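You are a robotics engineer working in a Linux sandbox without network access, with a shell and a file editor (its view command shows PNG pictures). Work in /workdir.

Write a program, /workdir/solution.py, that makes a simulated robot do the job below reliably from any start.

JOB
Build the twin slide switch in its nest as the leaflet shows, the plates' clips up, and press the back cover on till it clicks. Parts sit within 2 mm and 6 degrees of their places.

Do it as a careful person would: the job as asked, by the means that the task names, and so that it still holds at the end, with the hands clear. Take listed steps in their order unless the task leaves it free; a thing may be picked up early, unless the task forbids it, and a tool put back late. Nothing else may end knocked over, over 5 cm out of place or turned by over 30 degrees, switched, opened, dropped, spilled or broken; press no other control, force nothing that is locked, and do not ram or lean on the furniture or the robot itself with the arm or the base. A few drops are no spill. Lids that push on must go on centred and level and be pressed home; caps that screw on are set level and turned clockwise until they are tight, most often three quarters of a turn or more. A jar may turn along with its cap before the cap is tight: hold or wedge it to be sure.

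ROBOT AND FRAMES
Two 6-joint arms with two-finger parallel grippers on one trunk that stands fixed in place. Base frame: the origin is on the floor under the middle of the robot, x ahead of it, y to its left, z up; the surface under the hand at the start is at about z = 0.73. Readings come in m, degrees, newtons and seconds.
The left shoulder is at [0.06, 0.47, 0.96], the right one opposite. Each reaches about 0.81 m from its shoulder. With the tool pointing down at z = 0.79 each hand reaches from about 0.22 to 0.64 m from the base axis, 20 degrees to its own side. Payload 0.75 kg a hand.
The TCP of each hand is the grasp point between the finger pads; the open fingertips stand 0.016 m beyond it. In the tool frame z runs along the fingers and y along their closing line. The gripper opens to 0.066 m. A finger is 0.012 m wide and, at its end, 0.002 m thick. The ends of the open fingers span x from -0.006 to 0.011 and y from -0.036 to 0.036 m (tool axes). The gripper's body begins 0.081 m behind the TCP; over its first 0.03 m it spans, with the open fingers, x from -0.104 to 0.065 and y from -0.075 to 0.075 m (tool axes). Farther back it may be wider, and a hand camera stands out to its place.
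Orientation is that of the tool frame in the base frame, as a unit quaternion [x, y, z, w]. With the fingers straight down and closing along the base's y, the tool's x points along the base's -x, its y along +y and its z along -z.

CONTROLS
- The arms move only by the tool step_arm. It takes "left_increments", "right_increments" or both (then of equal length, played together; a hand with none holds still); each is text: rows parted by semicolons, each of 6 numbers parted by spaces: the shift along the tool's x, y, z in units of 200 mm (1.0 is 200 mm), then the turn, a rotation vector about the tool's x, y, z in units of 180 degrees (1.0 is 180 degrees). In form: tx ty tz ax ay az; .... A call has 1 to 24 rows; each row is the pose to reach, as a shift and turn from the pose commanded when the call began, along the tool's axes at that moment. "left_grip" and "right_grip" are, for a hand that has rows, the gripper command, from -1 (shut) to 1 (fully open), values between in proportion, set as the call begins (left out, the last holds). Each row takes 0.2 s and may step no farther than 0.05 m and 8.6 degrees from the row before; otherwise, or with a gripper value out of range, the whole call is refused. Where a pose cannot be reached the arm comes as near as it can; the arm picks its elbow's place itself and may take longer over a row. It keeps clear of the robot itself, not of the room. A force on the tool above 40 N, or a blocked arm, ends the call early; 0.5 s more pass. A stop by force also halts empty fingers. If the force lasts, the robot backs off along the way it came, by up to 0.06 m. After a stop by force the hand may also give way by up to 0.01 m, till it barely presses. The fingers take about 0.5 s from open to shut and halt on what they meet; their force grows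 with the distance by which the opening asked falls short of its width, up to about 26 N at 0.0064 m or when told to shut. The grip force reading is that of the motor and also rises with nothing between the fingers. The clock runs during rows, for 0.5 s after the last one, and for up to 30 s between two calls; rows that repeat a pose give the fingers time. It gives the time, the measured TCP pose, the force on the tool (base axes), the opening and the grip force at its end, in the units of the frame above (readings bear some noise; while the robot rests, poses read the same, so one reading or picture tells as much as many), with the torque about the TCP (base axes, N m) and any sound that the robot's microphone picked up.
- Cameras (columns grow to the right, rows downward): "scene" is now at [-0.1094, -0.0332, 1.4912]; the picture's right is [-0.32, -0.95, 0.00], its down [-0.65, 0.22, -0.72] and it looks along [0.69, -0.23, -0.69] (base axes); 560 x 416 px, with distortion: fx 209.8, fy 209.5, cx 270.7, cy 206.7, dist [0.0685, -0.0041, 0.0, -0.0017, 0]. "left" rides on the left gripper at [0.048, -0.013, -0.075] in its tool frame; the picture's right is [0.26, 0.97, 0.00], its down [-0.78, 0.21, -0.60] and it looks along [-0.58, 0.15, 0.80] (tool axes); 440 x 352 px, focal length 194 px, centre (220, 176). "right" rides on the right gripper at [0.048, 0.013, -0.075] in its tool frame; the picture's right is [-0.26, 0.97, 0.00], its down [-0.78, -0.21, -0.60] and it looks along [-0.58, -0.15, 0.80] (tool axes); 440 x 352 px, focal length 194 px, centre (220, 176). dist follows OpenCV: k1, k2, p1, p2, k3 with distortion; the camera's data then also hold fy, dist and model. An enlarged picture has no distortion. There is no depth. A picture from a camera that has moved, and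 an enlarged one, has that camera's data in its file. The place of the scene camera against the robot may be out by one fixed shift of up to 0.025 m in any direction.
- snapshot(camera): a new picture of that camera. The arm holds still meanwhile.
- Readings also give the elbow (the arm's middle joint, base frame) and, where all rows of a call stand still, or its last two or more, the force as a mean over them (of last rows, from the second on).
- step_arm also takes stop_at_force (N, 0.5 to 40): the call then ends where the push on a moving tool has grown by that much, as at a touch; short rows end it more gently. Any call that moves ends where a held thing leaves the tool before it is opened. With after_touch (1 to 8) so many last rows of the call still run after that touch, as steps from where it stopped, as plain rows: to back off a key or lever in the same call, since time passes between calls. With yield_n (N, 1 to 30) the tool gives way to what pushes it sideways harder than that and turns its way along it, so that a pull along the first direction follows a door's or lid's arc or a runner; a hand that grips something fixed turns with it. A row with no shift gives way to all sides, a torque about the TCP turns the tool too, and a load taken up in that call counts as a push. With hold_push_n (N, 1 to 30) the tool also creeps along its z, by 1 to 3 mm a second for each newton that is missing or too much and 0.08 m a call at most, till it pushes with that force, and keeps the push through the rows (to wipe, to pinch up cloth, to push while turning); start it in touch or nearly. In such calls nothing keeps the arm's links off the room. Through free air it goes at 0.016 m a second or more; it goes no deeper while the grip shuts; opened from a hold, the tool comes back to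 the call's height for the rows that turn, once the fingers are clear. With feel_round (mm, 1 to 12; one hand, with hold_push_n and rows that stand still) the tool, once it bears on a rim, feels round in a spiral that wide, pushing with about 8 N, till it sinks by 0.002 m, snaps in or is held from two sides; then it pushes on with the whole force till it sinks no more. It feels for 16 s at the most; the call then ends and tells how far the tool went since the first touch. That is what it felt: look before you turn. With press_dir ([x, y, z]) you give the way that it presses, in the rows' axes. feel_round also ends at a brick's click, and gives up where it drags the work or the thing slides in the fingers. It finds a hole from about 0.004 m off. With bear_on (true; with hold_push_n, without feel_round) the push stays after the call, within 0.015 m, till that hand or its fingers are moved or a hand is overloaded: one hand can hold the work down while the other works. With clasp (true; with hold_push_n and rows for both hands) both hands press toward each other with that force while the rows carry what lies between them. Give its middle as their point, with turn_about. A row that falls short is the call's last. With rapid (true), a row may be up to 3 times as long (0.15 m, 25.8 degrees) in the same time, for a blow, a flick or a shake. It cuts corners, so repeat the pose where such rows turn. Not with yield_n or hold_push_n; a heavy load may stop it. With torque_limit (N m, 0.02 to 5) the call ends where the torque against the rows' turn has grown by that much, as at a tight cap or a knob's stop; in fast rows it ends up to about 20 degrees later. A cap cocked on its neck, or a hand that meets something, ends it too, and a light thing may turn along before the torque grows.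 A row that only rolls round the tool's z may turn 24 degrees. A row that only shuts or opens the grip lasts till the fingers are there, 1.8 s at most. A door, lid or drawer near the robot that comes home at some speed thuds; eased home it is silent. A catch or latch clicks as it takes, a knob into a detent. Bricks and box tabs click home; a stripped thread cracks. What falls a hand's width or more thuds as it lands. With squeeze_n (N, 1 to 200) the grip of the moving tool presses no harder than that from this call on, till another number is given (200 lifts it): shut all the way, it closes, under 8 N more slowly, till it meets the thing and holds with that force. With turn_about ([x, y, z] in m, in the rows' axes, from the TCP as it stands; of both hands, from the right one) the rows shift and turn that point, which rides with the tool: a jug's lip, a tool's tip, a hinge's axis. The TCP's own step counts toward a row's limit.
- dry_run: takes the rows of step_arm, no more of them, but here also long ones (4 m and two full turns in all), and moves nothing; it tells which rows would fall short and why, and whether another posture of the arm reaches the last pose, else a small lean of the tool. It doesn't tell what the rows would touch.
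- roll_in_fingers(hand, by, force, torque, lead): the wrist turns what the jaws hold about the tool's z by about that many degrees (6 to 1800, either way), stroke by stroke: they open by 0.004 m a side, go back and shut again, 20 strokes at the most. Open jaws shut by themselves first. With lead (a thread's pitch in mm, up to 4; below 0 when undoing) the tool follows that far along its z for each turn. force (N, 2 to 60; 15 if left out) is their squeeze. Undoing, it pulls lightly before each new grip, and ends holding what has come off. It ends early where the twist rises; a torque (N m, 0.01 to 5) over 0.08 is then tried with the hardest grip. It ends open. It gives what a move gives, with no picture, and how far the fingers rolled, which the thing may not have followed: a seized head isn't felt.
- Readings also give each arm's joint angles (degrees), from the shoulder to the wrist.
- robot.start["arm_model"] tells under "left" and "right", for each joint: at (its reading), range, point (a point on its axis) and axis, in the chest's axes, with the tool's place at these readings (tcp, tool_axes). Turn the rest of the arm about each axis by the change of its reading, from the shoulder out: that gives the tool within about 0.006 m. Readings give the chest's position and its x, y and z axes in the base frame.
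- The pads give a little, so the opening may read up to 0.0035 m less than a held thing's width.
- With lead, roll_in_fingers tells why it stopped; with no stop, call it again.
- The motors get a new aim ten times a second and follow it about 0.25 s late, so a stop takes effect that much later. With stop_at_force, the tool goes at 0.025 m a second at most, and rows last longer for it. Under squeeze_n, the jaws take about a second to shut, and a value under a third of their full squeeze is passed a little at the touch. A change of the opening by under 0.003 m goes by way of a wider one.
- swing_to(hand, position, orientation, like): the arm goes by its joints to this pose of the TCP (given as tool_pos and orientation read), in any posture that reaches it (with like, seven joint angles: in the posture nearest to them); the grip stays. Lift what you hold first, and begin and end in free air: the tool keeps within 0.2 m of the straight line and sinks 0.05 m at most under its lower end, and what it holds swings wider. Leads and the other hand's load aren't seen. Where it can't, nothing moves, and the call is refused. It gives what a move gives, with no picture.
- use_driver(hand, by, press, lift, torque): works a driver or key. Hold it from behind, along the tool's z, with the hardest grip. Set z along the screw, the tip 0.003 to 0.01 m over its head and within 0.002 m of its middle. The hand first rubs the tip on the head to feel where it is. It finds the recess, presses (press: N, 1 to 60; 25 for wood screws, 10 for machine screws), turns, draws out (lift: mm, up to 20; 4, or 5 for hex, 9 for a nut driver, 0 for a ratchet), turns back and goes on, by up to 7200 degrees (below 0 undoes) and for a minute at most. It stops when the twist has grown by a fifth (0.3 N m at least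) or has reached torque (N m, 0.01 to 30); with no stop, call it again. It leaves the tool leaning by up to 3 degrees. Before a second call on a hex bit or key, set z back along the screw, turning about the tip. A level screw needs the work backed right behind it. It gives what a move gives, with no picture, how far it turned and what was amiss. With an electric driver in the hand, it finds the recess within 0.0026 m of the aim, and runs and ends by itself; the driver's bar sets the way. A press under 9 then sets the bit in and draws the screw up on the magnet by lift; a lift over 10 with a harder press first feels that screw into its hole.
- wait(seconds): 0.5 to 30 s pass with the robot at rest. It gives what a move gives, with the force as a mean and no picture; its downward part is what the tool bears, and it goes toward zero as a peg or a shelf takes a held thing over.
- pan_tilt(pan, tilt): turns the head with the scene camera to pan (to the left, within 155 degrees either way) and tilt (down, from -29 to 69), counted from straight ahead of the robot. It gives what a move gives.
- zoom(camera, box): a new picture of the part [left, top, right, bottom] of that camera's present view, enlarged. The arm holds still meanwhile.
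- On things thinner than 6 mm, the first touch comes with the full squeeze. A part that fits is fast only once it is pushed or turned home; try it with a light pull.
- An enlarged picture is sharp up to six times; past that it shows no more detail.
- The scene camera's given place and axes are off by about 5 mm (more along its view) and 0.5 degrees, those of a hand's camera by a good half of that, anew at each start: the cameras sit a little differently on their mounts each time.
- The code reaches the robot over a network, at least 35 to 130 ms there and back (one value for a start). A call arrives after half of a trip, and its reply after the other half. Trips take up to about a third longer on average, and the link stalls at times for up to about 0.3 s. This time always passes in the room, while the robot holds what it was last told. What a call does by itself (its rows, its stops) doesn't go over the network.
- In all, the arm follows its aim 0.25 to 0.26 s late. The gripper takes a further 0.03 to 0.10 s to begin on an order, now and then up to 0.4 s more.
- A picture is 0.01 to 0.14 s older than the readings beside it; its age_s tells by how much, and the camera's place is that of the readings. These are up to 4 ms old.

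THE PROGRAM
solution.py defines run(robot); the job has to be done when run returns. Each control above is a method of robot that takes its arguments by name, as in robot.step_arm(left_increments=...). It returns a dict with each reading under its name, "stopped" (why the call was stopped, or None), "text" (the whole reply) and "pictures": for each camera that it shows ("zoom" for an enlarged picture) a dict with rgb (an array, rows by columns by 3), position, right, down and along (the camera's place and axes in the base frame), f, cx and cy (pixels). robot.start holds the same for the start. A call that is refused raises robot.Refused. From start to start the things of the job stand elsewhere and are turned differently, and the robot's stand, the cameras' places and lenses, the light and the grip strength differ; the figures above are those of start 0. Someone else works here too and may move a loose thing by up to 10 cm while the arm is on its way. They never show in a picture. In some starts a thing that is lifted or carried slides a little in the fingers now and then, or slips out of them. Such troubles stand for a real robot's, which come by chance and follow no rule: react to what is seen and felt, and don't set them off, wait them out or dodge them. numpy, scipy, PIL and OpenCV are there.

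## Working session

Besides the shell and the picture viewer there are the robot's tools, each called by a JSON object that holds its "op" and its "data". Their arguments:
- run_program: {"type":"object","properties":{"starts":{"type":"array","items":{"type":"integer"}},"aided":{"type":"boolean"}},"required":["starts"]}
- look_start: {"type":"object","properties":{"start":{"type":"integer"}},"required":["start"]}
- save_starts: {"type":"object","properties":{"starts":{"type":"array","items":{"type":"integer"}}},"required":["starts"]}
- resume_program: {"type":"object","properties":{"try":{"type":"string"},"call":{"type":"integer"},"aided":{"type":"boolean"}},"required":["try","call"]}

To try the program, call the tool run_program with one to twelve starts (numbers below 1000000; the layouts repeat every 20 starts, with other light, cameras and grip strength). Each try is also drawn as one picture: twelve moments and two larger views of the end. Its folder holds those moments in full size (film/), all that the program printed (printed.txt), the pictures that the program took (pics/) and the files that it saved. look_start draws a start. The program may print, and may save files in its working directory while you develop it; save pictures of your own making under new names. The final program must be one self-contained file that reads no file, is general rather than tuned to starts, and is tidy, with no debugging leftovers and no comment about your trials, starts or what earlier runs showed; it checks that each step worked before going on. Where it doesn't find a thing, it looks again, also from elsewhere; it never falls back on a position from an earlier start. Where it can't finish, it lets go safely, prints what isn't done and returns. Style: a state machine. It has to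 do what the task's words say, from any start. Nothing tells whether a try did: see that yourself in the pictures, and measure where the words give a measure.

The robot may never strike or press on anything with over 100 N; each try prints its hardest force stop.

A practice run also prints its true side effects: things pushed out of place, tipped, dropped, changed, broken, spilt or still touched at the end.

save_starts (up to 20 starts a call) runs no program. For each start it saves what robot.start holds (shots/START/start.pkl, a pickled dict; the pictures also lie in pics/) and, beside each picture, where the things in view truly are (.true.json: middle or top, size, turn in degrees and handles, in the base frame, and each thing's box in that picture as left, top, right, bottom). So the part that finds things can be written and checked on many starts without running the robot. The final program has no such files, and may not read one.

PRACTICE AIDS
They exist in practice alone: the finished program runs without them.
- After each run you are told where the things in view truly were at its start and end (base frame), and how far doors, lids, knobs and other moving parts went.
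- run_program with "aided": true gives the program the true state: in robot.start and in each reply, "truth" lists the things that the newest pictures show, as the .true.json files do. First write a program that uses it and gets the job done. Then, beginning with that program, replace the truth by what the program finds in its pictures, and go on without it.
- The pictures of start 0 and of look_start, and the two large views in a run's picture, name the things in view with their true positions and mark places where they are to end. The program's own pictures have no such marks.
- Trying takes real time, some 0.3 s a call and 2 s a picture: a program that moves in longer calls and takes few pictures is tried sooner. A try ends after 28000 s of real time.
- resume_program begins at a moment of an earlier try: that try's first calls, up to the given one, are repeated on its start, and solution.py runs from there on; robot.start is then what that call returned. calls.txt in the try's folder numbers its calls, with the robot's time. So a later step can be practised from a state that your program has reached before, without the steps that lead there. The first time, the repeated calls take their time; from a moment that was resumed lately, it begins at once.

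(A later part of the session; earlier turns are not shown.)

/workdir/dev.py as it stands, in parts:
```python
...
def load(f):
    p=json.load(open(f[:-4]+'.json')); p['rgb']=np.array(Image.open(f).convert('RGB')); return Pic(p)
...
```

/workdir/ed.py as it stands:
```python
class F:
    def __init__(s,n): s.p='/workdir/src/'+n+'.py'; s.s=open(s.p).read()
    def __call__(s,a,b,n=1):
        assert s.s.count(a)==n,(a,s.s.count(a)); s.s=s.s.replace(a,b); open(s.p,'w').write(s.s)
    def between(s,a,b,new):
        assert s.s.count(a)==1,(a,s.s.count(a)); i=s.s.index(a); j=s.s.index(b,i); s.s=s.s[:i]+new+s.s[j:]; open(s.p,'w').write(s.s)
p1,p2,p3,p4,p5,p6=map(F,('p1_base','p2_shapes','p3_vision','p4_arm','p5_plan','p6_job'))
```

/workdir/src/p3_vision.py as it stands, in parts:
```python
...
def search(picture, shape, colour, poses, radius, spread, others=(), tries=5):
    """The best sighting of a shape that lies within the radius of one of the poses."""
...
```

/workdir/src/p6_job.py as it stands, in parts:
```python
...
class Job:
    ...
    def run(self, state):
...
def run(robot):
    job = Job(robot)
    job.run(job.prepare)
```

{"op": "run_program", "data": {"starts": [25,32,22,21,37,39,36,29], "aided": true}}

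```text
start 25: the program ran to its end; ended at 846 s after 500 calls; force stops 0; side effects: none; picture: runs/029_start25/film.png
truly, at the start (base frame, m): slide switch frame middle [0.257, 0.137, 0.74], turned -173.0 degrees; green slider middle [0.459, 0.322, 0.742], turned 149.0 degrees; red slider middle [0.557, -0.015, 0.742], turned -12.0 degrees; staked switch plate middle [0.472, -0.111, 0.746], turned -86.0 degrees; terminal block middle [0.351, 0.013, 0.739], turned -102.0 degrees; staked switch plate middle [0.519, -0.105, 0.746], turned -90.0 degrees; terminal block middle [0.326, -0.114, 0.739], turned -81.0 degrees; back cover middle [0.542, -0.221, 0.742], turned 134.0 degrees; nest insert middle [0.465, -0.395, 0.737], turned -94.0 degrees; leaflet middle [0.773, 0.025, 0.863], turned -90.0 degrees; guide pillar middle [0.65, -0.34, 0.78], turned -90.0 degrees
truly, at the end (base frame, m): slide switch frame middle [0.491, 0.019, 0.756], turned -90.0 degrees; green slider middle [0.472, 0.02, 0.748], turned -89.0 degrees; staked switch plate middle [0.508, 0.018, 0.76], turned -90.0 degrees; terminal block middle [0.509, 0.019, 0.772], turned -90.0 degrees; staked switch plate middle [0.473, 0.019, 0.76], turned -90.0 degrees; terminal block middle [0.473, 0.019, 0.772], turned -90.0 degrees; back cover middle [0.491, 0.019, 0.763], turned -90.0 degrees; die spring middle [0.46, -0.695, 0.752], turned -90.0 degrees; nest insert middle [0.465, -0.395, 0.737], turned -94.0 degrees; die spring middle [0.46, -0.76, 0.752], turned -90.0 degrees
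the switch plate does not sit right yet
The switch is built and its cover has clicked home.

start 32: the program ran to its end; ended at 771 s after 463 calls; force stops 0; side effects: none; picture: runs/029_start32/film.png
truly, at the start (base frame, m): slide switch frame middle [0.378, 0.022, 0.74], turned 101.0 degrees; green slider middle [0.477, 0.228, 0.742], turned -149.0 degrees; red slider middle [0.464, -0.145, 0.742], turned 58.0 degrees; staked switch plate middle [0.471, -0.205, 0.746], turned -90.0 degrees; terminal block middle [0.474, -0.349, 0.739], turned 18.0 degrees; staked switch plate middle [0.503, -0.201, 0.738], turned -89.0 degrees; terminal block middle [0.405, -0.293, 0.739], turned 35.0 degrees; back cover middle [0.294, -0.35, 0.742], turned -66.0 degrees; nest insert middle [0.465, -0.495, 0.737], turned -94.0 degrees; guide pillar middle [0.65, -0.44, 0.78], turned -90.0 degrees; guide pillar middle [0.65, -0.48, 0.78], turned -90.0 degrees; staking punch middle [0.65, -0.52, 0.758], turned -90.0 degrees; staking punch middle [0.65, -0.56, 0.758], turned -90.0 degrees; leaflet middle [0.761, -0.177, 0.863], turned -104.0 degrees
truly, at the end (base frame, m): slide switch frame middle [0.491, -0.08, 0.756], turned 90.0 degrees; green slider middle [0.472, -0.079, 0.748], turned 90.0 degrees; red slider middle [0.508, -0.08, 0.748], turned -90.0 degrees; staked switch plate middle [0.508, -0.08, 0.76], turned -90.0 degrees; terminal block middle [0.508, -0.08, 0.772], turned -91.0 degrees; terminal block middle [0.473, -0.08, 0.772], turned -90.0 degrees; back cover middle [0.491, -0.08, 0.763], turned 90.0 degrees; nest insert middle [0.465, -0.495, 0.737], turned -94.0 degrees; die spring middle [0.46, -0.795, 0.752], turned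 -90.0 degrees
the frame does not sit right yet
the switch plate does not sit right yet
The switch is built and its cover has clicked home.

start 22: the program ran to its end; ended at 742 s after 430 calls; force stops 0; side effects: none; picture: runs/029_start22/film.png
truly, at the start (base frame, m): slide switch frame middle [0.31, -0.069, 0.74], turned 56.0 degrees; green slider middle [0.596, 0.107, 0.742], turned -168.0 degrees; red slider middle [0.436, 0.152, 0.742], turned -10.0 degrees; staked switch plate middle [0.483, -0.118, 0.742], turned -101.0 degrees; terminal block middle [0.414, 0.083, 0.739], turned 94.0 degrees; staked switch plate middle [0.518, -0.118, 0.746], turned -92.0 degrees; terminal block middle [0.594, -0.1, 0.739], turned -172.0 degrees; back cover middle [0.546, -0.371, 0.742], turned 16.0 degrees; nest insert middle [0.465, -0.395, 0.737], turned -94.0 degrees
truly, at the end (base frame, m): slide switch frame middle [0.491, 0.019, 0.756], turned 90.0 degrees; green slider middle [0.472, 0.02, 0.748], turned 90.0 degrees; red slider middle [0.509, 0.02, 0.748], turned -90.0 degrees; staked switch plate middle [0.473, 0.02, 0.76], turned -90.0 degrees; terminal block middle [0.508, 0.019, 0.772], turned 90.0 degrees; terminal block middle [0.473, 0.02, 0.772], turned -90.0 degrees; back cover middle [0.491, 0.019, 0.763], turned 90.0 degrees; die spring middle [0.46, -0.695, 0.752], turned -90.0 degrees; nest insert middle [0.465, -0.395, 0.737], turned -94.0 degrees; die spring middle [0.46, -0.76, 0.752], turned -90.0 degrees
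The switch is built and its cover has clicked home.

start 21: the program ran to its end; ended at 728 s after 435 calls; force stops 0; side effects: none; picture: runs/029_start21/film.png
truly, at the start (base frame, m): slide switch frame middle [0.346, 0.13, 0.74], turned 150.0 degrees; green slider middle [0.552, 0.124, 0.742], turned 116.0 degrees; red slider middle [0.563, 0.062, 0.742], turned 144.0 degrees; staked switch plate middle [0.471, -0.005, 0.746], turned -90.0 degrees; terminal block middle [0.407, -0.139, 0.739], turned 132.0 degrees; staked switch plate middle [0.509, -0.01, 0.743], turned -91.0 degrees; terminal block middle [0.401, 0.051, 0.739], turned -10.0 degrees; back cover middle [0.527, -0.147, 0.742], turned -122.0 degrees; nest insert middle [0.465, -0.295, 0.737], turned -94.0 degrees; leaflet middle [0.711, 0.147, 0.863], turned -96.0 degrees
truly, at the end (base frame, m): slide switch frame middle [0.49, 0.12, 0.756], turned 90.0 degrees; green slider middle [0.472, 0.12, 0.748], turned 90.0 degrees; red slider middle [0.508, 0.12, 0.748], turned 91.0 degrees; terminal block middle [0.473, 0.119, 0.772], turned -90.0 degrees; terminal block middle [0.508, 0.119, 0.772], turned -90.0 degrees; back cover middle [0.49, 0.12, 0.763], turned 90.0 degrees; die spring middle [0.46, -0.595, 0.752], turned -90.0 degrees; die spring middle [0.46, -0.66, 0.752], turned -90.0 degrees; nest insert middle [0.465, -0.295, 0.737], turned -94.0 degrees; punch plate middle [0.56, -0.635, 0.743], turned -87.0 degrees
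The switch is built and its cover has clicked home.

start 37: the program ran to its end; ended at 789 s after 450 calls; force stops 0; side effects: none; picture: runs/029_start37/film.png
truly, at the start (base frame, m): slide switch frame middle [0.394, 0.32, 0.74], turned -167.0 degrees; green slider middle [0.583, 0.335, 0.742], turned 167.0 degrees; red slider middle [0.408, 0.057, 0.742], turned -94.0 degrees; staked switch plate middle [0.487, -0.119, 0.738], turned -92.0 degrees; terminal block middle [0.601, 0.103, 0.739], turned 147.0 degrees; staked switch plate middle [0.519, -0.105, 0.746], turned -90.0 degrees; terminal block middle [0.517, -0.209, 0.739], turned 144.0 degrees; back cover middle [0.408, -0.283, 0.742], turned -157.0 degrees; nest insert middle [0.465, -0.395, 0.737], turned -94.0 degrees; guide pillar middle [0.65, -0.34, 0.78], turned -90.0 degrees
truly, at the end (base frame, m): slide switch frame middle [0.49, 0.02, 0.756], turned 90.0 degrees; green slider middle [0.472, 0.017, 0.748], turned -90.0 degrees; red slider middle [0.508, 0.019, 0.748], turned -91.0 degrees; staked switch plate middle [0.508, 0.019, 0.76], turned -90.0 degrees; terminal block middle [0.473, 0.019, 0.772], turned 90.0 degrees; staked switch plate middle [0.472, 0.017, 0.76], turned -90.0 degrees; terminal block middle [0.508, 0.02, 0.772], turned -90.0 degrees; back cover middle [0.49, 0.02, 0.763], turned 90.0 degrees; die spring middle [0.46, -0.695, 0.752], turned -90.0 degrees; nest insert middle [0.465, -0.395, 0.737], turned -94.0 degrees; die spring middle [0.46, -0.76, 0.752], turned -90.0 degrees
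the switch plate does not sit right yet
The switch is built and its cover has clicked home.

start 39: the program ran to its end; ended at 729 s after 441 calls; force stops 0; side effects: none; picture: runs/029_start39/film.png
truly, at the start (base frame, m): slide switch frame middle [0.413, 0.018, 0.74], turned -120.0 degrees; green slider middle [0.376, 0.172, 0.742], turned 109.0 degrees; red slider middle [0.501, 0.059, 0.742], turned -158.0 degrees; staked switch plate middle [0.487, -0.211, 0.738], turned -92.0 degrees; terminal block middle [0.401, -0.219, 0.739], turned 86.0 degrees; staked switch plate middle [0.52, -0.22, 0.746], turned -91.0 degrees; terminal block middle [0.582, -0.129, 0.739], turned -63.0 degrees; back cover middle [0.512, -0.376, 0.742], turned 87.0 degrees; nest insert middle [0.465, -0.495, 0.737], turned -94.0 degrees; guide pillar middle [0.65, -0.44, 0.78], turned -90.0 degrees; guide pillar middle [0.65, -0.48, 0.78], turned -90.0 degrees; leaflet middle [0.769, -0.032, 0.863], turned -106.0 degrees
truly, at the end (base frame, m): slide switch frame middle [0.491, -0.08, 0.756], turned 90.0 degrees; green slider middle [0.472, -0.079, 0.748], turned 90.0 degrees; red slider middle [0.509, -0.081, 0.748], turned -90.0 degrees; staked switch plate middle [0.473, -0.079, 0.76], turned -90.0 degrees; terminal block middle [0.509, -0.08, 0.772], turned 90.0 degrees; terminal block middle [0.473, -0.08, 0.772], turned -90.0 degrees; back cover middle [0.491, -0.08, 0.763], turned 90.0 degrees; nest insert middle [0.465, -0.495, 0.737], turned -94.0 degrees; die spring middle [0.46, -0.795, 0.752], turned -90.0 degrees
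The switch is built and its cover has clicked home.

start 36: the program ran to its end; ended at 870 s after 524 calls; force stops 0; side effects: none; picture: runs/029_start36/film.png
truly, at the start (base frame, m): slide switch frame middle [0.448, 0.277, 0.74], turned 127.0 degrees; green slider middle [0.567, -0.134, 0.742], turned -137.0 degrees; red slider middle [0.361, -0.155, 0.742], turned 5.0 degrees; staked switch plate middle [0.471, -0.205, 0.746], turned -90.0 degrees; terminal block middle [0.574, 0.026, 0.739], turned 110.0 degrees; staked switch plate middle [0.506, -0.195, 0.738], turned -93.0 degrees; terminal block middle [0.573, -0.319, 0.739], turned 86.0 degrees; back cover middle [0.302, -0.41, 0.742], turned -122.0 degrees
truly, at the end (base frame, m): slide switch frame middle [0.491, -0.08, 0.756], turned 90.0 degrees; red slider middle [0.508, -0.08, 0.748], turned -90.0 degrees; terminal block middle [0.473, -0.08, 0.772], turned 90.0 degrees; terminal block middle [0.508, -0.08, 0.772], turned 90.0 degrees; back cover middle [0.491, -0.08, 0.763], turned 90.0 degrees; nest insert middle [0.465, -0.495, 0.737], turned -94.0 degrees; die spring middle [0.46, -0.795, 0.752], turned -90.0 degrees
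the red slider does not sit right yet
the terminal block does not sit right yet
The switch is built and its cover has clicked home.

start 29: the program ran to its end; ended at 782 s after 436 calls; force stops 0; side effects: none; picture: runs/029_start29/film.png
truly, at the start (base frame, m): slide switch frame middle [0.376, 0.111, 0.74], turned -35.0 degrees; green slider middle [0.605, 0.135, 0.742], turned 59.0 degrees; red slider middle [0.416, 0.286, 0.742], turned 38.0 degrees; staked switch plate middle [0.487, -0.056, 0.738], turned -87.0 degrees; terminal block middle [0.582, -0.1, 0.739], turned 24.0 degrees; staked switch plate middle [0.519, -0.055, 0.746], turned -90.0 degrees; terminal block middle [0.355, -0.004, 0.739], turned 138.0 degrees; back cover middle [0.379, -0.095, 0.742], turned -151.0 degrees; nest insert middle [0.465, -0.345, 0.737], turned -94.0 degrees; guide pillar middle [0.65, -0.29, 0.78], turned -90.0 degrees; guide pillar middle [0.65, -0.33, 0.78], turned -90.0 degrees
truly, at the end (base frame, m): slide switch frame middle [0.49, 0.07, 0.756], turned -90.0 degrees; green slider middle [0.472, 0.07, 0.748], turned 90.0 degrees; red slider middle [0.508, 0.069, 0.748], turned 90.0 degrees; staked switch plate middle [0.508, 0.069, 0.76], turned -90.0 degrees; terminal block middle [0.473, 0.07, 0.772], turned 90.0 degrees; terminal block middle [0.508, 0.07, 0.772], turned 90.0 degrees; back cover middle [0.49, 0.07, 0.763], turned -90.0 degrees; die spring middle [0.46, -0.645, 0.752], turned -90.0 degrees; die spring middle [0.46, -0.71, 0.752], turned -90.0 degrees; nest insert middle [0.465, -0.345, 0.737], turned -94.0 degrees
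The switch is built and its cover has clicked home.
```

```bash
cd /workdir && cp -r src src_v4; cat > seats.py <<'E'
# only the seating part of brief.py
import subprocess,sys,re
for r in sys.argv[1:]:
    t=subprocess.run(['python3','brief.py',r],capture_output=True,text=True).stdout; o=r
    for l in t.split('\n')[1:]:
        if not l: continue
        if ':su' in l and '!' not in l: o+=' |'+l.split()[0]; continue
        if re.search(r'set b-?[0-2]\.\d$',l) and '!' not in l and '<' not in l: o+=' |set'; continue
        l=re.sub(r'^\d+:ch\((\w+) (\S+) (\S) (\S+)\)',r'\1 \2\3\4',l); l=re.sub(r' \d+app\(q0\.[6-9]\d\)| \d+gri| \d+che| \d+fin| P\d+:\S+','',l)
        l=re.sub(r'\{q(\S+) (\S+) (\S+) -?0\.[0-2] -?0\.[0-3] -?0\.[0-3] \S+\}',r'{\1 \2 \3}',l)
        o+='\n  '+l
    print(o)
E
python3 seats.py 029_start{25,32,22,21,37,39,36,29}
```

```text
029_start25 |6:su |set
  frame 1.4L20 78a F1.0 96{0.67 -0.3 -0.5} |set
  red 1.5L10 135a F-4.1 154{0.78 2.0 0.5}
  green 0.6L15 170a F-4.1 189{0.83 2.1 0.3} |set |set
  plate 2.1L25 256a F0.8 c0.4@0.2 277{0.80 0.9 -0.7}
  plate 2.2L20 c-0.5@0.8 c0.3@1.3 294{0.76 0.7 -0.2} |set
  plate 1.9L15 338a F0.6 c0.1@-0.1 357{0.88 -0.4 -0.4}
  terminal 1.4L25 371a F0.4 387{0.76 0.3 -0.4}
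  terminal 1.2L20 401a F0.5 417{0.71 -0.0 -0.2} |set
  cover 3.7L15 461a F-0.9 482{0.93 -1.0 -0.6} 482pre 493!HEARD snap!
029_start32 |6:su
  frame 0.2R10 49a F2.7 ~1.5 F1.5 ~1.2 72{q0.66 -0.3 -2.0 1.1 1.2 -2.8 -0.1}
  frame 0.1R5 72app(q0.46) 86a F0.4 103{0.66 -0.1 -0.1}
  red 1.3R15 118a F-3.5 137{0.75 1.6 0.1} |set
  green 0.1R5 181a F-5.7 200{0.69 2.1 -0.5}
  plate 1.6R15 214a F2.3 c-0.7@0.7 c0.5@1.2 c-0.7@1.6 c0.2@1.9 238{0.74 0.4 -0.7} |set
  plate 1.1R0 274a F0.7 c1.0@0.5 c-1.4@0.6 c0.4@1.6 297{0.86 1.0 -0.4}
  plate 1.1R0 c0.7@-0.2 c-0.5@1.6 c1.0@1.0 c-0.3@0.4 316{0.86 0.2 -0.5}
  terminal 0.4R10 332a F1.8 ~0.4 F0.4 351{0.82 -0.8 0.3}
  terminal 0.1R5 367a F-0.2 384{0.82 0.5 0.4} |set
  cover 1.1R5 424a 440!HEARD snap! F-1.1 445{q0.82 -0.8 0.4 -0.3 -0.0 0.0 -0.1} 445pre
029_start22 |6:su
  frame 2.7L15 52a F0.3 70{0.65 -0.3 -0.7}
  red 1.5L25 86a F-4.5 106{0.81 1.8 0.3}
  green 2.3L30 122a F-4.6 141{0.83 -0.1 -0.3} |set
  plate 2.4L25 185a F1.5 c-0.2@1.1 206{0.75 -0.5 -0.2}
  plate 7.1R10 218!HIGH [1.82 0.35 3.58 0.06 -0.23 -0.05]! 234set b-0.2
  plate 0.9L15 262a F1.9 c0.6@1.1 c-0.2@1.0 284{0.86 -0.5 0.1}
  terminal 1.4L25 298a F0.0 314{0.70 0.3 -0.3}
  terminal 1.7R25 332a F1.8 ~-0.6 F-0.6 351{0.64 0.4 0.0} |set
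  cover 3.3L15 392a F-0.7 412{0.91 -0.8 -0.6} 412pre 422!HEARD snap!
029_start21 |6:su
  frame 0.0L0 52a F0.1 68{0.60 -0.1 0.5} |set
  red 1.4L15 105a F-3.8 124{0.80 2.3 0.2}
  green 0.9L20 138a F-4.7 157{0.82 -0.6 0.1}
  plate 2.1L20 171a F1.4 c0.8@1.2 c-0.2@1.8 193{0.81 -0.2 0.1} |set
  plate 0.0L0 237a F0.9 c-0.4@0.7 258{q0.84 -0.4 -0.4 2.1 1.6 -0.6 0.0}
  terminal 0.1L5 274a F0.3 290{0.67 -0.1 -0.0} |set
  terminal 1.0L10 337a F-0.2 354{0.67 0.7 0.2} |set
  cover 1.0L5 398a F-0.4 418{0.88 0.7 0.8} 418pre 427!HEARD snap!
029_start37 |6:su
  frame 1.0L20 53a F4.2 ~3.4 ~3.0 ~3.4 ~0.7 F0.7 74{0.57 -0.8 -0.2}
  red 1.2L20 89a F-5.6 109{0.80 0.5 -0.6}
  green 1.2L10 125a F-3.1 144{0.80 -1.1 -0.3} |set
  plate 1.8L20 191a F0.1 c-0.6@-0.8 c-0.7@-0.1 c-0.1@0.8 212{0.85 0.2 -0.0} |set
  plate 0.9L15 257a F0.4 c-0.2@0.1 276{0.82 -1.0 -0.6}
  plate 1.2L15 c-1.1@0.6 c0.6@1.1 c-0.8@1.1 c0.4@1.1 295{0.82 0.9 -0.1}
  terminal 3.2R35 313a F0.7 331{0.69 -0.4 0.3}
  terminal 3.9L20 348a F0.8 366{0.80 -1.1 -1.0} |set
  cover 3.4L15 411a F-0.7 432{0.79 0.2 -0.1} 432pre 442!HEARD snap!
029_start39 |6:su |set
  frame 0.1R5 83a F3.2 ~2.9 ~0.1 F0.1 102{0.66 0.3 -0.3}
  red 3.9R35 117a F-3.5 138{0.68 2.1 0.5}
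  green 4.0L0 155set b3.2
  green 0.0R0 183a F-5.3 202{0.77 1.1 0.2}
  plate 1.4R5 216a F0.6 c-0.9@0.3 c-0.3@3.1 236{0.84 0.1 0.4} |set
  plate 0.0R0 277a F-0.4 c0.1@-1.1 296{0.82 0.1 -0.2}
  terminal 0.2R10 310a F0.1 326{0.75 0.5 -0.4} |set
  terminal 0.0R0 370a F1.0 388{0.76 0.1 -0.5}
  cover 1.0R5 403a F-0.3 423{0.82 -0.5 0.1} 423pre 433!HEARD snap!
029_start36 |6:su |set
  frame 0.1R5 81a F0.3 97{0.58 -0.1 0.0}
  red 0.4R10 105app(q0.02) |108:su |set
  red 0.4R10 159a F-4.2 178{q0.86 1.0 -0.2 2.4 -1.1 -4.0 0.4}
  red 0.7R11 192a F-4.9 211{0.73 0.2 -0.1}
  green 1.5R20 225a F-4.4 244{0.68 -2.2 0.2}
  plate 1.8R10 258a F0.6 c-0.6@0.4 c0.1@0.9 279{0.76 0.6 0.1} |set
  plate 1.3R5 325a F0.6 c-0.0@-0.0 344{0.75 -0.1 -0.3}
  terminal 1.3R25 359a F0.4 375{0.48 -0.0 -0.1} |set
  terminal 0.0R0 419a F1.4 ~-1.9 F-1.9 438{0.39 -0.2 0.8}
  terminal 0.0R0 438app(q0.51) 452a F0.5 468{0.67 -0.4 0.2}
  cover 1.4R10 485a F-0.6 506{0.88 0.4 0.2} 506pre 516!HEARD snap!
029_start29 |6:su
  frame 0.2L10 53a F3.0 ~2.9 ~0.3 F0.3 73{0.70 0.8 0.6}
  red 1.3L15 88a F-4.4 107{0.82 1.5 -0.3} |set
  green 0.1L5 149a F-4.5 168{0.83 0.9 0.4} |set
  plate 0.4L10 215a F2.5 c-1.8@-0.1 c0.8@0.5 c0.7@0.3 c0.5@1.7 c-0.8@1.1 c-0.0@1.5 241{0.79 0.3 -0.3} |set
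  plate 0.3L5 289a F0.7 c-0.1@0.7 310{0.88 -0.3 -0.3}
  terminal 0.5L15 328a F0.3 344{0.54 -0.7 -0.1}
  terminal 4.3R35 363a F-0.2 380{0.66 0.9 0.2}
  cover 3.6L20 397a F-0.5 418{0.88 -0.2 -0.3} 418pre 428!HEARD snap!
```

```bash
cd /workdir && cat > ch.py <<'E'
# python3 ch.py RUN a b near|far : truth (y off the nest's middle, z) of slider, plate, terminal in one channel, and the frame's y
import pickle,numpy as np,sys
L=pickle.load(open(f'/workdir/runs/{sys.argv[1]}/log.pkl','rb')); a,b=int(sys.argv[2]),int(sys.argv[3]); x0=.472 if sys.argv[4]=='near' else .508
st={n:t.split()[0] for n,t in L['notes'] if t.split()[0].isupper() and ' t=' in t}
fr=[x for x in L['calls'][-1][2]['truth'] if 'frame' in x['name'] or 'cover' in x['name']] or [x for c in L['calls'][::-1] for x in c[2].get('truth',[]) if 'frame' in x['name']]
y0=round((fr[0]['centre'][1]*1e3+80)/50)*50-80; old={}; o=''
for n,c in enumerate(L['calls'][a:b+1],a):
    s=''
    for x in c[2].get('truth',[]):
        p=np.round(np.array(x['centre'])*1e3); k=[w for w in('frame','slider','plate','terminal','cover') if w in x['name'] and 'punch' not in x['name']]
        if not k or abs(p[1]-y0)>12 or p[2]>790 or abs(p[0]-(490 if k[0] in('frame','cover') else x0*1e3))>8: continue
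        v='%s%d@%d'%(k[0][0].upper(),p[1]-y0,p[2]-700)+('/%d'%x['tilt'] if x['tilt']>1 else '')
        if old.get(k[0])!=v: s+=' '+v; old[k[0]]=v
    if s or n in st: o+=' |%d%s'%(n,s)+(' '+st[n][:4] if n in st else '')
print(sys.argv[1],o)
E
python3 ch.py 029_start37 257 450 near; python3 ch.py 029_start25 256 500 far;  python3 ch.py 029_start21 237 360 near; python3 ch.py 029_start39 216 240 far
```

```text
029_start37  |257 F0@56 S-2@49 ALIG |260 P-1@90 |262 P-2@73 |265 INSE |267 P-1@69 |268 P-1@66 |269 P-1@62 |270 P-2@61 CENT |271 S2@48 P1@60 |272 S-1@48 P0@60 RELE |273 F1@56 S0@49 |274 INSP |276 APPR |279 GRIP |286 S1@49 P1@61/2 CENT |288 S0@49 P0@60/2 |289 F0@56 S-1@49 P-2@61/2 |290 P0@61/2 |291 S-2@49 P-2@61/2 RELE |292 P-2@60 |293 INSP |295 APPR |301 GRIP |308 LIFT |311 CARR |313 ALIG |321 INSE |325 F1@57 P-1@61 |326 RELE |328 F1@56 P-1@60 |329 INSP |331 APPR |337 GRIP |344 LIFT |347 CARR |348 ALIG |353 T1@78 |356 INSE |358 F0@56 T1@74 |359 T0@72 P-2@60 |360 S-2@48 |361 S-3@48 T-1@71 P-3@60 RELE |362 F0@57 S-3@49 T-1@72 P-3@61 |363 F0@56 S-3@48 P-3@60 |364 INSP |366 APPR |372 GRIP |379 LIFT |382 CARR |384 SET_ |394 APPR |400 GRIP |407 LIFT |410 CARR |411 ALIG |416 C-1@82 |417 C-2@82 |419 INSE |420 S-2@48 T0@72 P-2@60 |421 C-1@79 |422 S-3@48 T-1@72 P-3@60 |423 C0@72 |424 C-1@71 |425 C-1@66 |426 F-1@56 |427 C-1@64 RELE |429 C0@64 |430 INSP |432 PRES |441 C-1@64 |442 C-1@63 |446 C0@63 |447 F0@56 |448 FINI
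029_start25  |256 F-1@56 S-2@49 ALIG |261 P-3@73 |262 P-3@72 |263 P-3@73 |264 INSE |266 P-2@68 |267 P-2@66 |268 P-2@62 |269 F-1@57 S-3@49 P-3@61 |270 P-4@61 |271 S-4@48 P-4@60 CENT |272 F0@56 S-2@48 P-1@60 |273 S-1@48 RELE |274 F1@57 S-1@49 P-1@61 |275 F0@56 P-1@60 INSP |277 APPR |280 GRIP |287 P-1@61 CENT |288 S0@48 P0@60 |289 S1@48 |290 S0@48 P-1@61 RELE |291 S0@49 P-1@60 |292 INSP |294 APPR |300 GRIP |307 LIFT |310 CARR |311 SET_ |321 APPR |327 GRIP |334 LIFT |337 CARR |338 ALIG |346 INSE |351 CENT |352 P0@60 |353 S0@48 RELE |354 F1@57 S0@49 P0@61 |355 F0@56 P0@60 INSP |357 APPR |360 GRIP |367 LIFT |370 CARR |371 ALIG |376 T0@79 |377 T0@78 |378 T0@79 |379 INSE |381 T1@74 |382 S0@48 T0@72 RELE |383 S0@49 |384 S0@48 |385 INSP |387 APPR |390 GRIP |397 LIFT |400 CARR |401 ALIG |409 INSE |412 RELE |415 INSP |417 APPR |423 GRIP |430 LIFT |433 CARR |434 SET_ |444 APPR |450 GRIP |457 LIFT |460 CARR |461 ALIG |466 C1@83 |467 C1@82 |469 INSE |471 C0@79 |472 F-1@56 S-1@48 P-2@60 T-1@72 C-1@77 |473 C-1@75 |474 F0@56 P-1@60 C0@69 |475 C0@67 |476 F-1@56 P-2@60 C-1@66 |477 C-1@64 RELE |480 INSP |482 PRES |492 C-1@63 |498 FINI
029_start21  |237 F0@56 S-1@49 ALIG |242 P-1@72 |245 INSE |247 P-1@68 |248 P0@66 |249 S0@49 P1@62 |250 P-1@61/2 |251 P-1@61 |252 F-1@56 S-1@49 CENT |253 F0@56 S1@48 P1@61 |254 S0@48 P0@61 RELE |255 S0@49 P1@60 |256 S1@49 INSP |258 APPR |262 GRIP |269 LIFT |272 CARR |274 ALIG |282 INSE |285 S0@49 RELE |288 INSP |290 APPR |296 GRIP |303 LIFT |306 CARR |308 SET_ |319 APPR |325 GRIP |332 LIFT |335 CARR |337 ALIG |342 T-1@80 |343 T-1@79 |345 INSE |347 T1@75 |348 T0@73 |349 S0@48 T-1@72 P0@60 RELE |350 S0@49 |351 S0@48 |352 INSP |354 APPR |360 GRIP
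029_start39  |216 F0@56 S2@49 ALIG |221 P2@73/2 |224 INSE |226 P1@69/2 |227 P2@67 |228 P2@64 |229 P1@61 CENT |230 S1@48 P1@61/2 |231 S1@49 |232 S0@49 P0@63 RELE |233 P0@60 |234 INSP |236 APPR |239 APPR
```

```bash
cd /workdir; ls; wc -l src/*; cat build.sh
```

```text
__pycache__
a_.py
an1.py
an10.py
an11.py
an12.py
an13.py
an14.py
an15.py
an16.py
an17.py
an18.py
an19.py
an2.py
an20.py
an21.py
an22.py
an23.py
an24.py
an3.py
an4.py
an5.py
an6.py
an7.py
an8.py
an9.py
big.py
body.py
brief.py
build.sh
ch.py
cmp.py
cover_map.py
crop.py
d2.py
dev.py
dims.py
ed.py
ev.py
fake.py
fit1.py
fit2.py
k2.py
kin.py
lib0.py
mont.py
notes.py
pics
runs
seats.py
shots
show.py
slides.py
solution.py
src
src_v1
src_v2
src_v3
src_v4
start0
t1.py
t_loc.py
t_nudge.py
t_route.py
t_sc.py
t_survey.py
t_sv.py
tl.py
tr.py
tt.py
vis.py
   57 src/devhook.py
   33 src/devjob.py
   84 src/p1_base.py
  142 src/p2_shapes.py
  265 src/p3_vision.py
  271 src/p4_arm.py
  354 src/p5_plan.py
  466 src/p6_job.py
 1672 total
#!/bin/bash
# ./build.sh final | dev [EXTRA] | test FILE | resume RUN CALL [EXTRA [STATE]]
cd /workdir
case $1 in
 final) cat src/p[1-9]*.py | grep -v '#DBG$' > solution.py;;
 dev) cat src/p[1-9]*.py $2 src/devhook.py src/devjob.py > solution.py;;
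 test) cat src/p[1-9]*.py $2 src/devhook.py src/devjob.py > solution.py;;
 resume) python3 - $2 $3 $5 > /tmp/resume.py <<'P'
import pickle,sys,base64,json
from PIL import Image
L=pickle.load(open(f'runs/{sys.argv[1]}/log.pkl','rb'))
n,name,blob=[s for s in L['states'] if s[0]==int(sys.argv[2])][0]
V=L.get('views')
print('\nRESUME =',repr((sys.argv[3] if len(sys.argv)>3 else name,base64.b64encode(blob).decode(),V)))
print('resuming',name,file=sys.stderr)
P
  cat src/p[1-9]*.py $4 /tmp/resume.py src/devhook.py src/devjob.py > solution.py;;
esac
python3 -m py_compile solution.py && wc solution.py
```

```bash
cd /workdir; cat src/p1_base.py src/p2_shapes.py
```

```text
"""Builds the twin slide switch in its nest: frame, sliders, plates, terminal blocks, cover.

The scene camera maps the bench. The hand cameras measure every part, its place in the fingers
and its seat by fitting edge models. A state machine (class Job) picks, seats and checks the parts.
"""
from collections import namedtuple
from contextlib import suppress
from itertools import product
from operator import attrgetter

import cv2
import numpy as np
from numpy.linalg import inv as inverse
from scipy.spatial.transform import Rotation

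MM = 1e-3
DEG = np.pi / 180
BENCH = 0.73
X, Y, Z = np.eye(3)
UNITS = np.repeat([MM, DEG], 3)


# ---------------------------------------------------------------- poses (4 x 4 matrices)

def shift(x, y=None, z=None):
    T = np.eye(4)
    T[:3, 3] = x if y is None else (x, y, z)
    return T


def above(pose, height):
    return shift(height * Z) @ pose


def turn(vector, about=(0, 0, 0)):
    """The rotation by a rotation vector about a point."""
    T = np.eye(4)
    T[:3, :3] = cv2.Rodrigues(np.asarray(vector, float))[0]
    T[:3, 3] = about - T[:3, :3] @ about
    return T


def apply(T, points):
    return np.asarray(points, float) @ T[:3, :3].T + T[:3, 3]


def rotvec(T):
    return Rotation.from_matrix(T[:3, :3]).as_rotvec()


def norm(v):
    return np.linalg.norm(v, axis=-1)


def angle(A, B):
    return np.arccos(np.clip((np.sum(A[:3, :3] * B[:3, :3]) - 1) / 2, -1, 1))


def difference(A, B):
    """The shift and the rotation vector that lead from B to A."""
    return np.r_[A[:3, 3] - B[:3, 3], rotvec(A @ inverse(B))]


def blend(A, B, share):
    """The pose that lies the given share of the way from A to B."""
    T = A @ turn(share * rotvec(inverse(A) @ B))
    T[:3, 3] += share * (B[:3, 3] - A[:3, 3])
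    return T


def ramp(value, middle, width):
    return np.clip((value - middle) / width + 0.5, 0, 1)


HALF_TURN = turn(np.pi * Z)


def lies_flat(pose):
    return np.abs(pose[2, :3]).max() > 0.99


def facing_away(pose):
    """Of the two poses of a symmetric thing, the one whose y points away from the robot."""
    return max((pose, pose @ HALF_TURN), key=lambda T: T[0, 1])


# ---------------------------------------------------------------- shapes of the things

class Shape:
    """A union of boxes (x0, x1, y0, y1, z0, z1, edge radius; mm) with points along its edges.
    Its face is the part of it that shows; polished sides only mirror the mat."""

    def __init__(self, boxes, spacing=1.5, face=None):
        boxes, self.face = np.array(boxes, float) * MM, face or self
        self.low, self.high = boxes[:, 0:6:2], boxes[:, 1:6:2]
        self.centre = (self.low.min(0) + self.high.max(0)) / 2
        self.radius = norm(self.high.max(0) - self.centre)
        self.corners = np.array([list(product(*zip(a, b))) for a, b in zip(self.low, self.high)])
        rows = []
        for low, high, radius in zip(self.low, self.high, boxes[:, 6]):
            for k, i, j in product(range(3), (-1, 1), (-1, 1)):
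                along, u, v = np.roll(np.eye(3), -k, 0) * [[1], [i], [j]]
                count = int((high - low)[k] / (spacing * MM))
                for t in (np.arange(count) + 0.5) / max(count, 1) if count > 1 else ():
                    point = (low + high) / 2 + (high - low) / 2 * (u + v + along * (2 * t - 1))
                    rows.append(np.r_[point, along, u, v, radius])
        rows = np.array(rows)
        point, u, v = rows[:, 0:3], rows[:, 6:9], rows[:, 9:12]
        across, beside_u, beside_v = (self.distance(point + 0.06 * MM * d) < 0 for d in (u + v, u - v, v - u))
        convex = ~(across | beside_u | beside_v)
        keep = convex | (across.astype(int) + beside_u + beside_v == 2)
        outward = np.where((across & beside_u)[:, None], -u, u) + np.where((across & beside_v)[:, None], -v, v)
        self.point, self.along, self.u, self.v = point[keep], rows[keep, 3:6], u[keep], v[keep]
        self.outward, self.convex, self.rounding = outward[keep], convex[keep], (rows[:, 12] * convex)[keep]

    def distance(self, points):
        """How far points lie outside the shape; negative inside."""
        gap = np.maximum(self.low - points[:, None], points[:, None] - self.high)
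        return (norm(np.maximum(gap, 0)) + np.minimum(gap.max(2), 0)).min(1)

    def hides(self, points, eye, grow=0.0):
        """Which of the points the shape hides from an eye."""
        ray = (eye - points + 1e-12)[:, None]
        a, b = (self.low - grow - points[:, None]) / ray, (self.high + grow - points[:, None]) / ray
        enter, leave = np.minimum(a, b).max(2), np.maximum(a, b).min(2)
        return ((leave > np.maximum(enter, 0)) & (enter < 1)).any(1)

    def edges(self, eye, every=1):
        """Points of the edges that an eye sees, their directions (the outside lies to the same hand of all)
        and how well they tend to show."""
        k = np.arange(0, len(self.point), every)
        k = k[~self.hides(self.point[k] + 0.05 * MM * self.outward[k], eye)]
        u, v, rounding = self.u[k], self.v[k], self.rounding[k]
        a, b = (np.sum((eye - self.point[k]) * side, 1) for side in (u, v))
        outline = (a * b < 0) & self.convex[k]
        normal = np.where(outline[:, None], u * np.abs(b)[:, None] + v * np.abs(a)[:, None], u + v)
        points = self.point[k] + rounding[:, None] * (normal / norm(normal)[:, None] - u - v)
        along = self.along[k] * np.sign(np.sum(np.cross(self.along[k], eye - points) * self.outward[k], 1) + 1e-12)[:, None]
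        return points, along, np.where(outline, 1.0, np.where(rounding > 0, 0.15, 0.5))


class Fingers(Shape):
    """The two wedge fingers in the tool frame, at a given opening."""
    TIP = np.array([3.1, 0, 16]) * MM
    HALF_WIDTH = 4.9 * MM

    def __init__(self, gap, length=40 * MM):
        def section(side, back):
            x0, x1 = -1.8 * MM - 0.367 * back, 8 * MM + 0.198 * back
            y0, y1 = side * (gap / 2 + 0.10 * back), side * (gap / 2 + 1.5 * MM + 0.45 * back)
            return np.array([(x, y, self.TIP[2] - back) for x, y in ((x0, y0), (x1, y0), (x1, y1), (x0, y1))])

        self.centre, self.face, self.planes, rows = self.TIP, self, [], []
        self.corners = np.array([np.r_[section(side, 0), section(side, 70 * MM)] for side in (-1, 1)])
        for side in (-1, 1):
            tip, root = section(side, 0), section(side, length)
            normals = side * np.cross(root - tip, np.roll(tip, -1, 0) - tip)
            normals = np.r_[normals / norm(normals)[:, None], [Z]]
            self.planes.append((normals, np.sum(normals * tip[[0, 1, 2, 3, 0]], 1)))
            for k in range(4):
                for end, other, count in ((root[k], normals[k - 1], 24), (tip[(k + 1) % 4], Z, 2 if k % 2 else 8)):
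                    way = end - tip[k]
                    rows += [np.r_[tip[k] + way * (n + 0.5) / count, way / norm(way), normals[k], other]
                             for n in range(count)]
        self.point, self.along, self.u, self.v = np.split(np.array(rows), 4, axis=1)
        self.outward, self.rounding = self.u + self.v, np.full(len(rows), 1e-6)
        self.convex = self.rounding > 0

    def hides(self, points, eye, grow=0.0):
        hidden = np.zeros(len(points), bool)
        for normals, offsets in self.planes:
            slope = (eye - points) @ normals.T + 1e-12
            t = (offsets + grow - points @ normals.T) / slope
            hidden |= np.where(slope > 0, t, 1).min(1) > np.where(slope < 0, t, 0).max(1)
        return hidden


class Marked(Shape):
    """A shape on whose top some rectangles (x0, x1, half width, z; mm) show."""

    def __init__(self, boxes, rectangles):
        super().__init__(boxes, 1.0)
        rows = []
        for x0, x1, y, z in rectangles:
            corners = np.array([(x0, -y, z), (x1, -y, z), (x1, y, z), (x0, y, z)])
            for corner, side in zip(corners, np.roll(corners, -1, 0) - corners):
                rows += [np.r_[(corner + side * t / norm(side)) * MM, side / norm(side)] for t in np.arange(1, norm(side) - 0.5)]
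        self.marks = np.array(rows)

    def edges(self, eye, every=1):
        points, along, weight = super().edges(eye, every)
        marks = self.marks[::every] if eye[2] > 0.3 * norm(eye) else self.marks[:0]
        return np.r_[points, marks[:, :3]], np.r_[along, marks[:, 3:]], np.r_[weight, np.full(len(marks), 0.7)]


def slab(x, y, z0, z1, radius=0.0, at=(0, 0)):
    return [(at[0] - x, at[0] + x, at[1] - y, at[1] + y, z0, z1, radius)]


def holed(x, y, z0, z1, hole_x, hole_y, hole_at):
    """A slab with rectangular holes in a row along y."""
    limits = [-y] + [c + side * hole_y for c in hole_at for side in (-1, 1)] + [y]
    return ([(-x, -hole_x, -y, y, z0, z1, 0), (hole_x, x, -y, y, z0, z1, 0)]
            + [(-hole_x, hole_x, a, b, z0, z1, 0) for a, b in zip(limits[::2], limits[1::2])])


def frame_boxes():
    boxes = holed(29.3, 31.7, 0, 3.65, 9, 5.35, (-18.05, 18.05))
    for side in (-1, 1):
        boxes += slab(1.4, 29.3, 3.65, 20.6, 0.8, (25.6 * side, 0))
        for y in (-28.1, -7.95, 7.95, 28.1):
            boxes += slab(5.95, 1.2, 3.65, 20.6, 0.8, (18.25 * side, y))
    return boxes


NEST_TOP = Shape(holed(50.05, 42.2, 18.7, 18.8, 30.3, 32.45, (0,)), 2.0)
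NEST = Shape(slab(50.05, 42.2, 0, 3.3) + holed(50.05, 42.2, 3.3, 15.8, 15.3, 26.15, (0,))
             + holed(50.05, 42.2, 15.8, 18.8, 30.3, 32.45, (0,)), 2.0, NEST_TOP)
RACK = Shape(slab(32, 54.3, 0, 6) + slab(16.9, 4.3, 6, 14, 0, (0, -24)) + slab(16.9, 4.3, 6, 14, 0, (0, 24)), 2.0)
HOLDER = Shape(holed(32.4, 55.8, 0, 16.85, 6, 6, (-24, 24)), 2.0)
FRAME = Shape(frame_boxes(), 2.0)
SLIDER = Shape(slab(4.9, 4.7, 0, 14, 0.6) + slab(21, 8.4, 14, 21.3, 0.5)
               + slab(1, 8.4, 21.3, 24.3, 0.8, (-20, 0)) + slab(1, 8.4, 21.3, 24.3, 0.8, (20, 0)))
PLATE = Marked(slab(18.6, 8.45, 0, 4.8, 0.8), [(-1.7, 17.4, 7, 4.8), (-1.05, 13.6, 4.7, 3.8)])
TERMINAL = Shape(slab(23.4, 8.4, 0, 8.4, 0.2) + sum((slab(2.35, 0.65, 8.4, 18, 0.2, (x, 0)) for x in (-12, 0, 12)), []))
COVER = Shape(holed(29.3, 31.7, 22.5, 25, 16.6, 2.8, (-18.1, 18.1)) + holed(29.3, 31.7, 0, 22.5, 27.3, 29.6, (0,)), 2.0)
```

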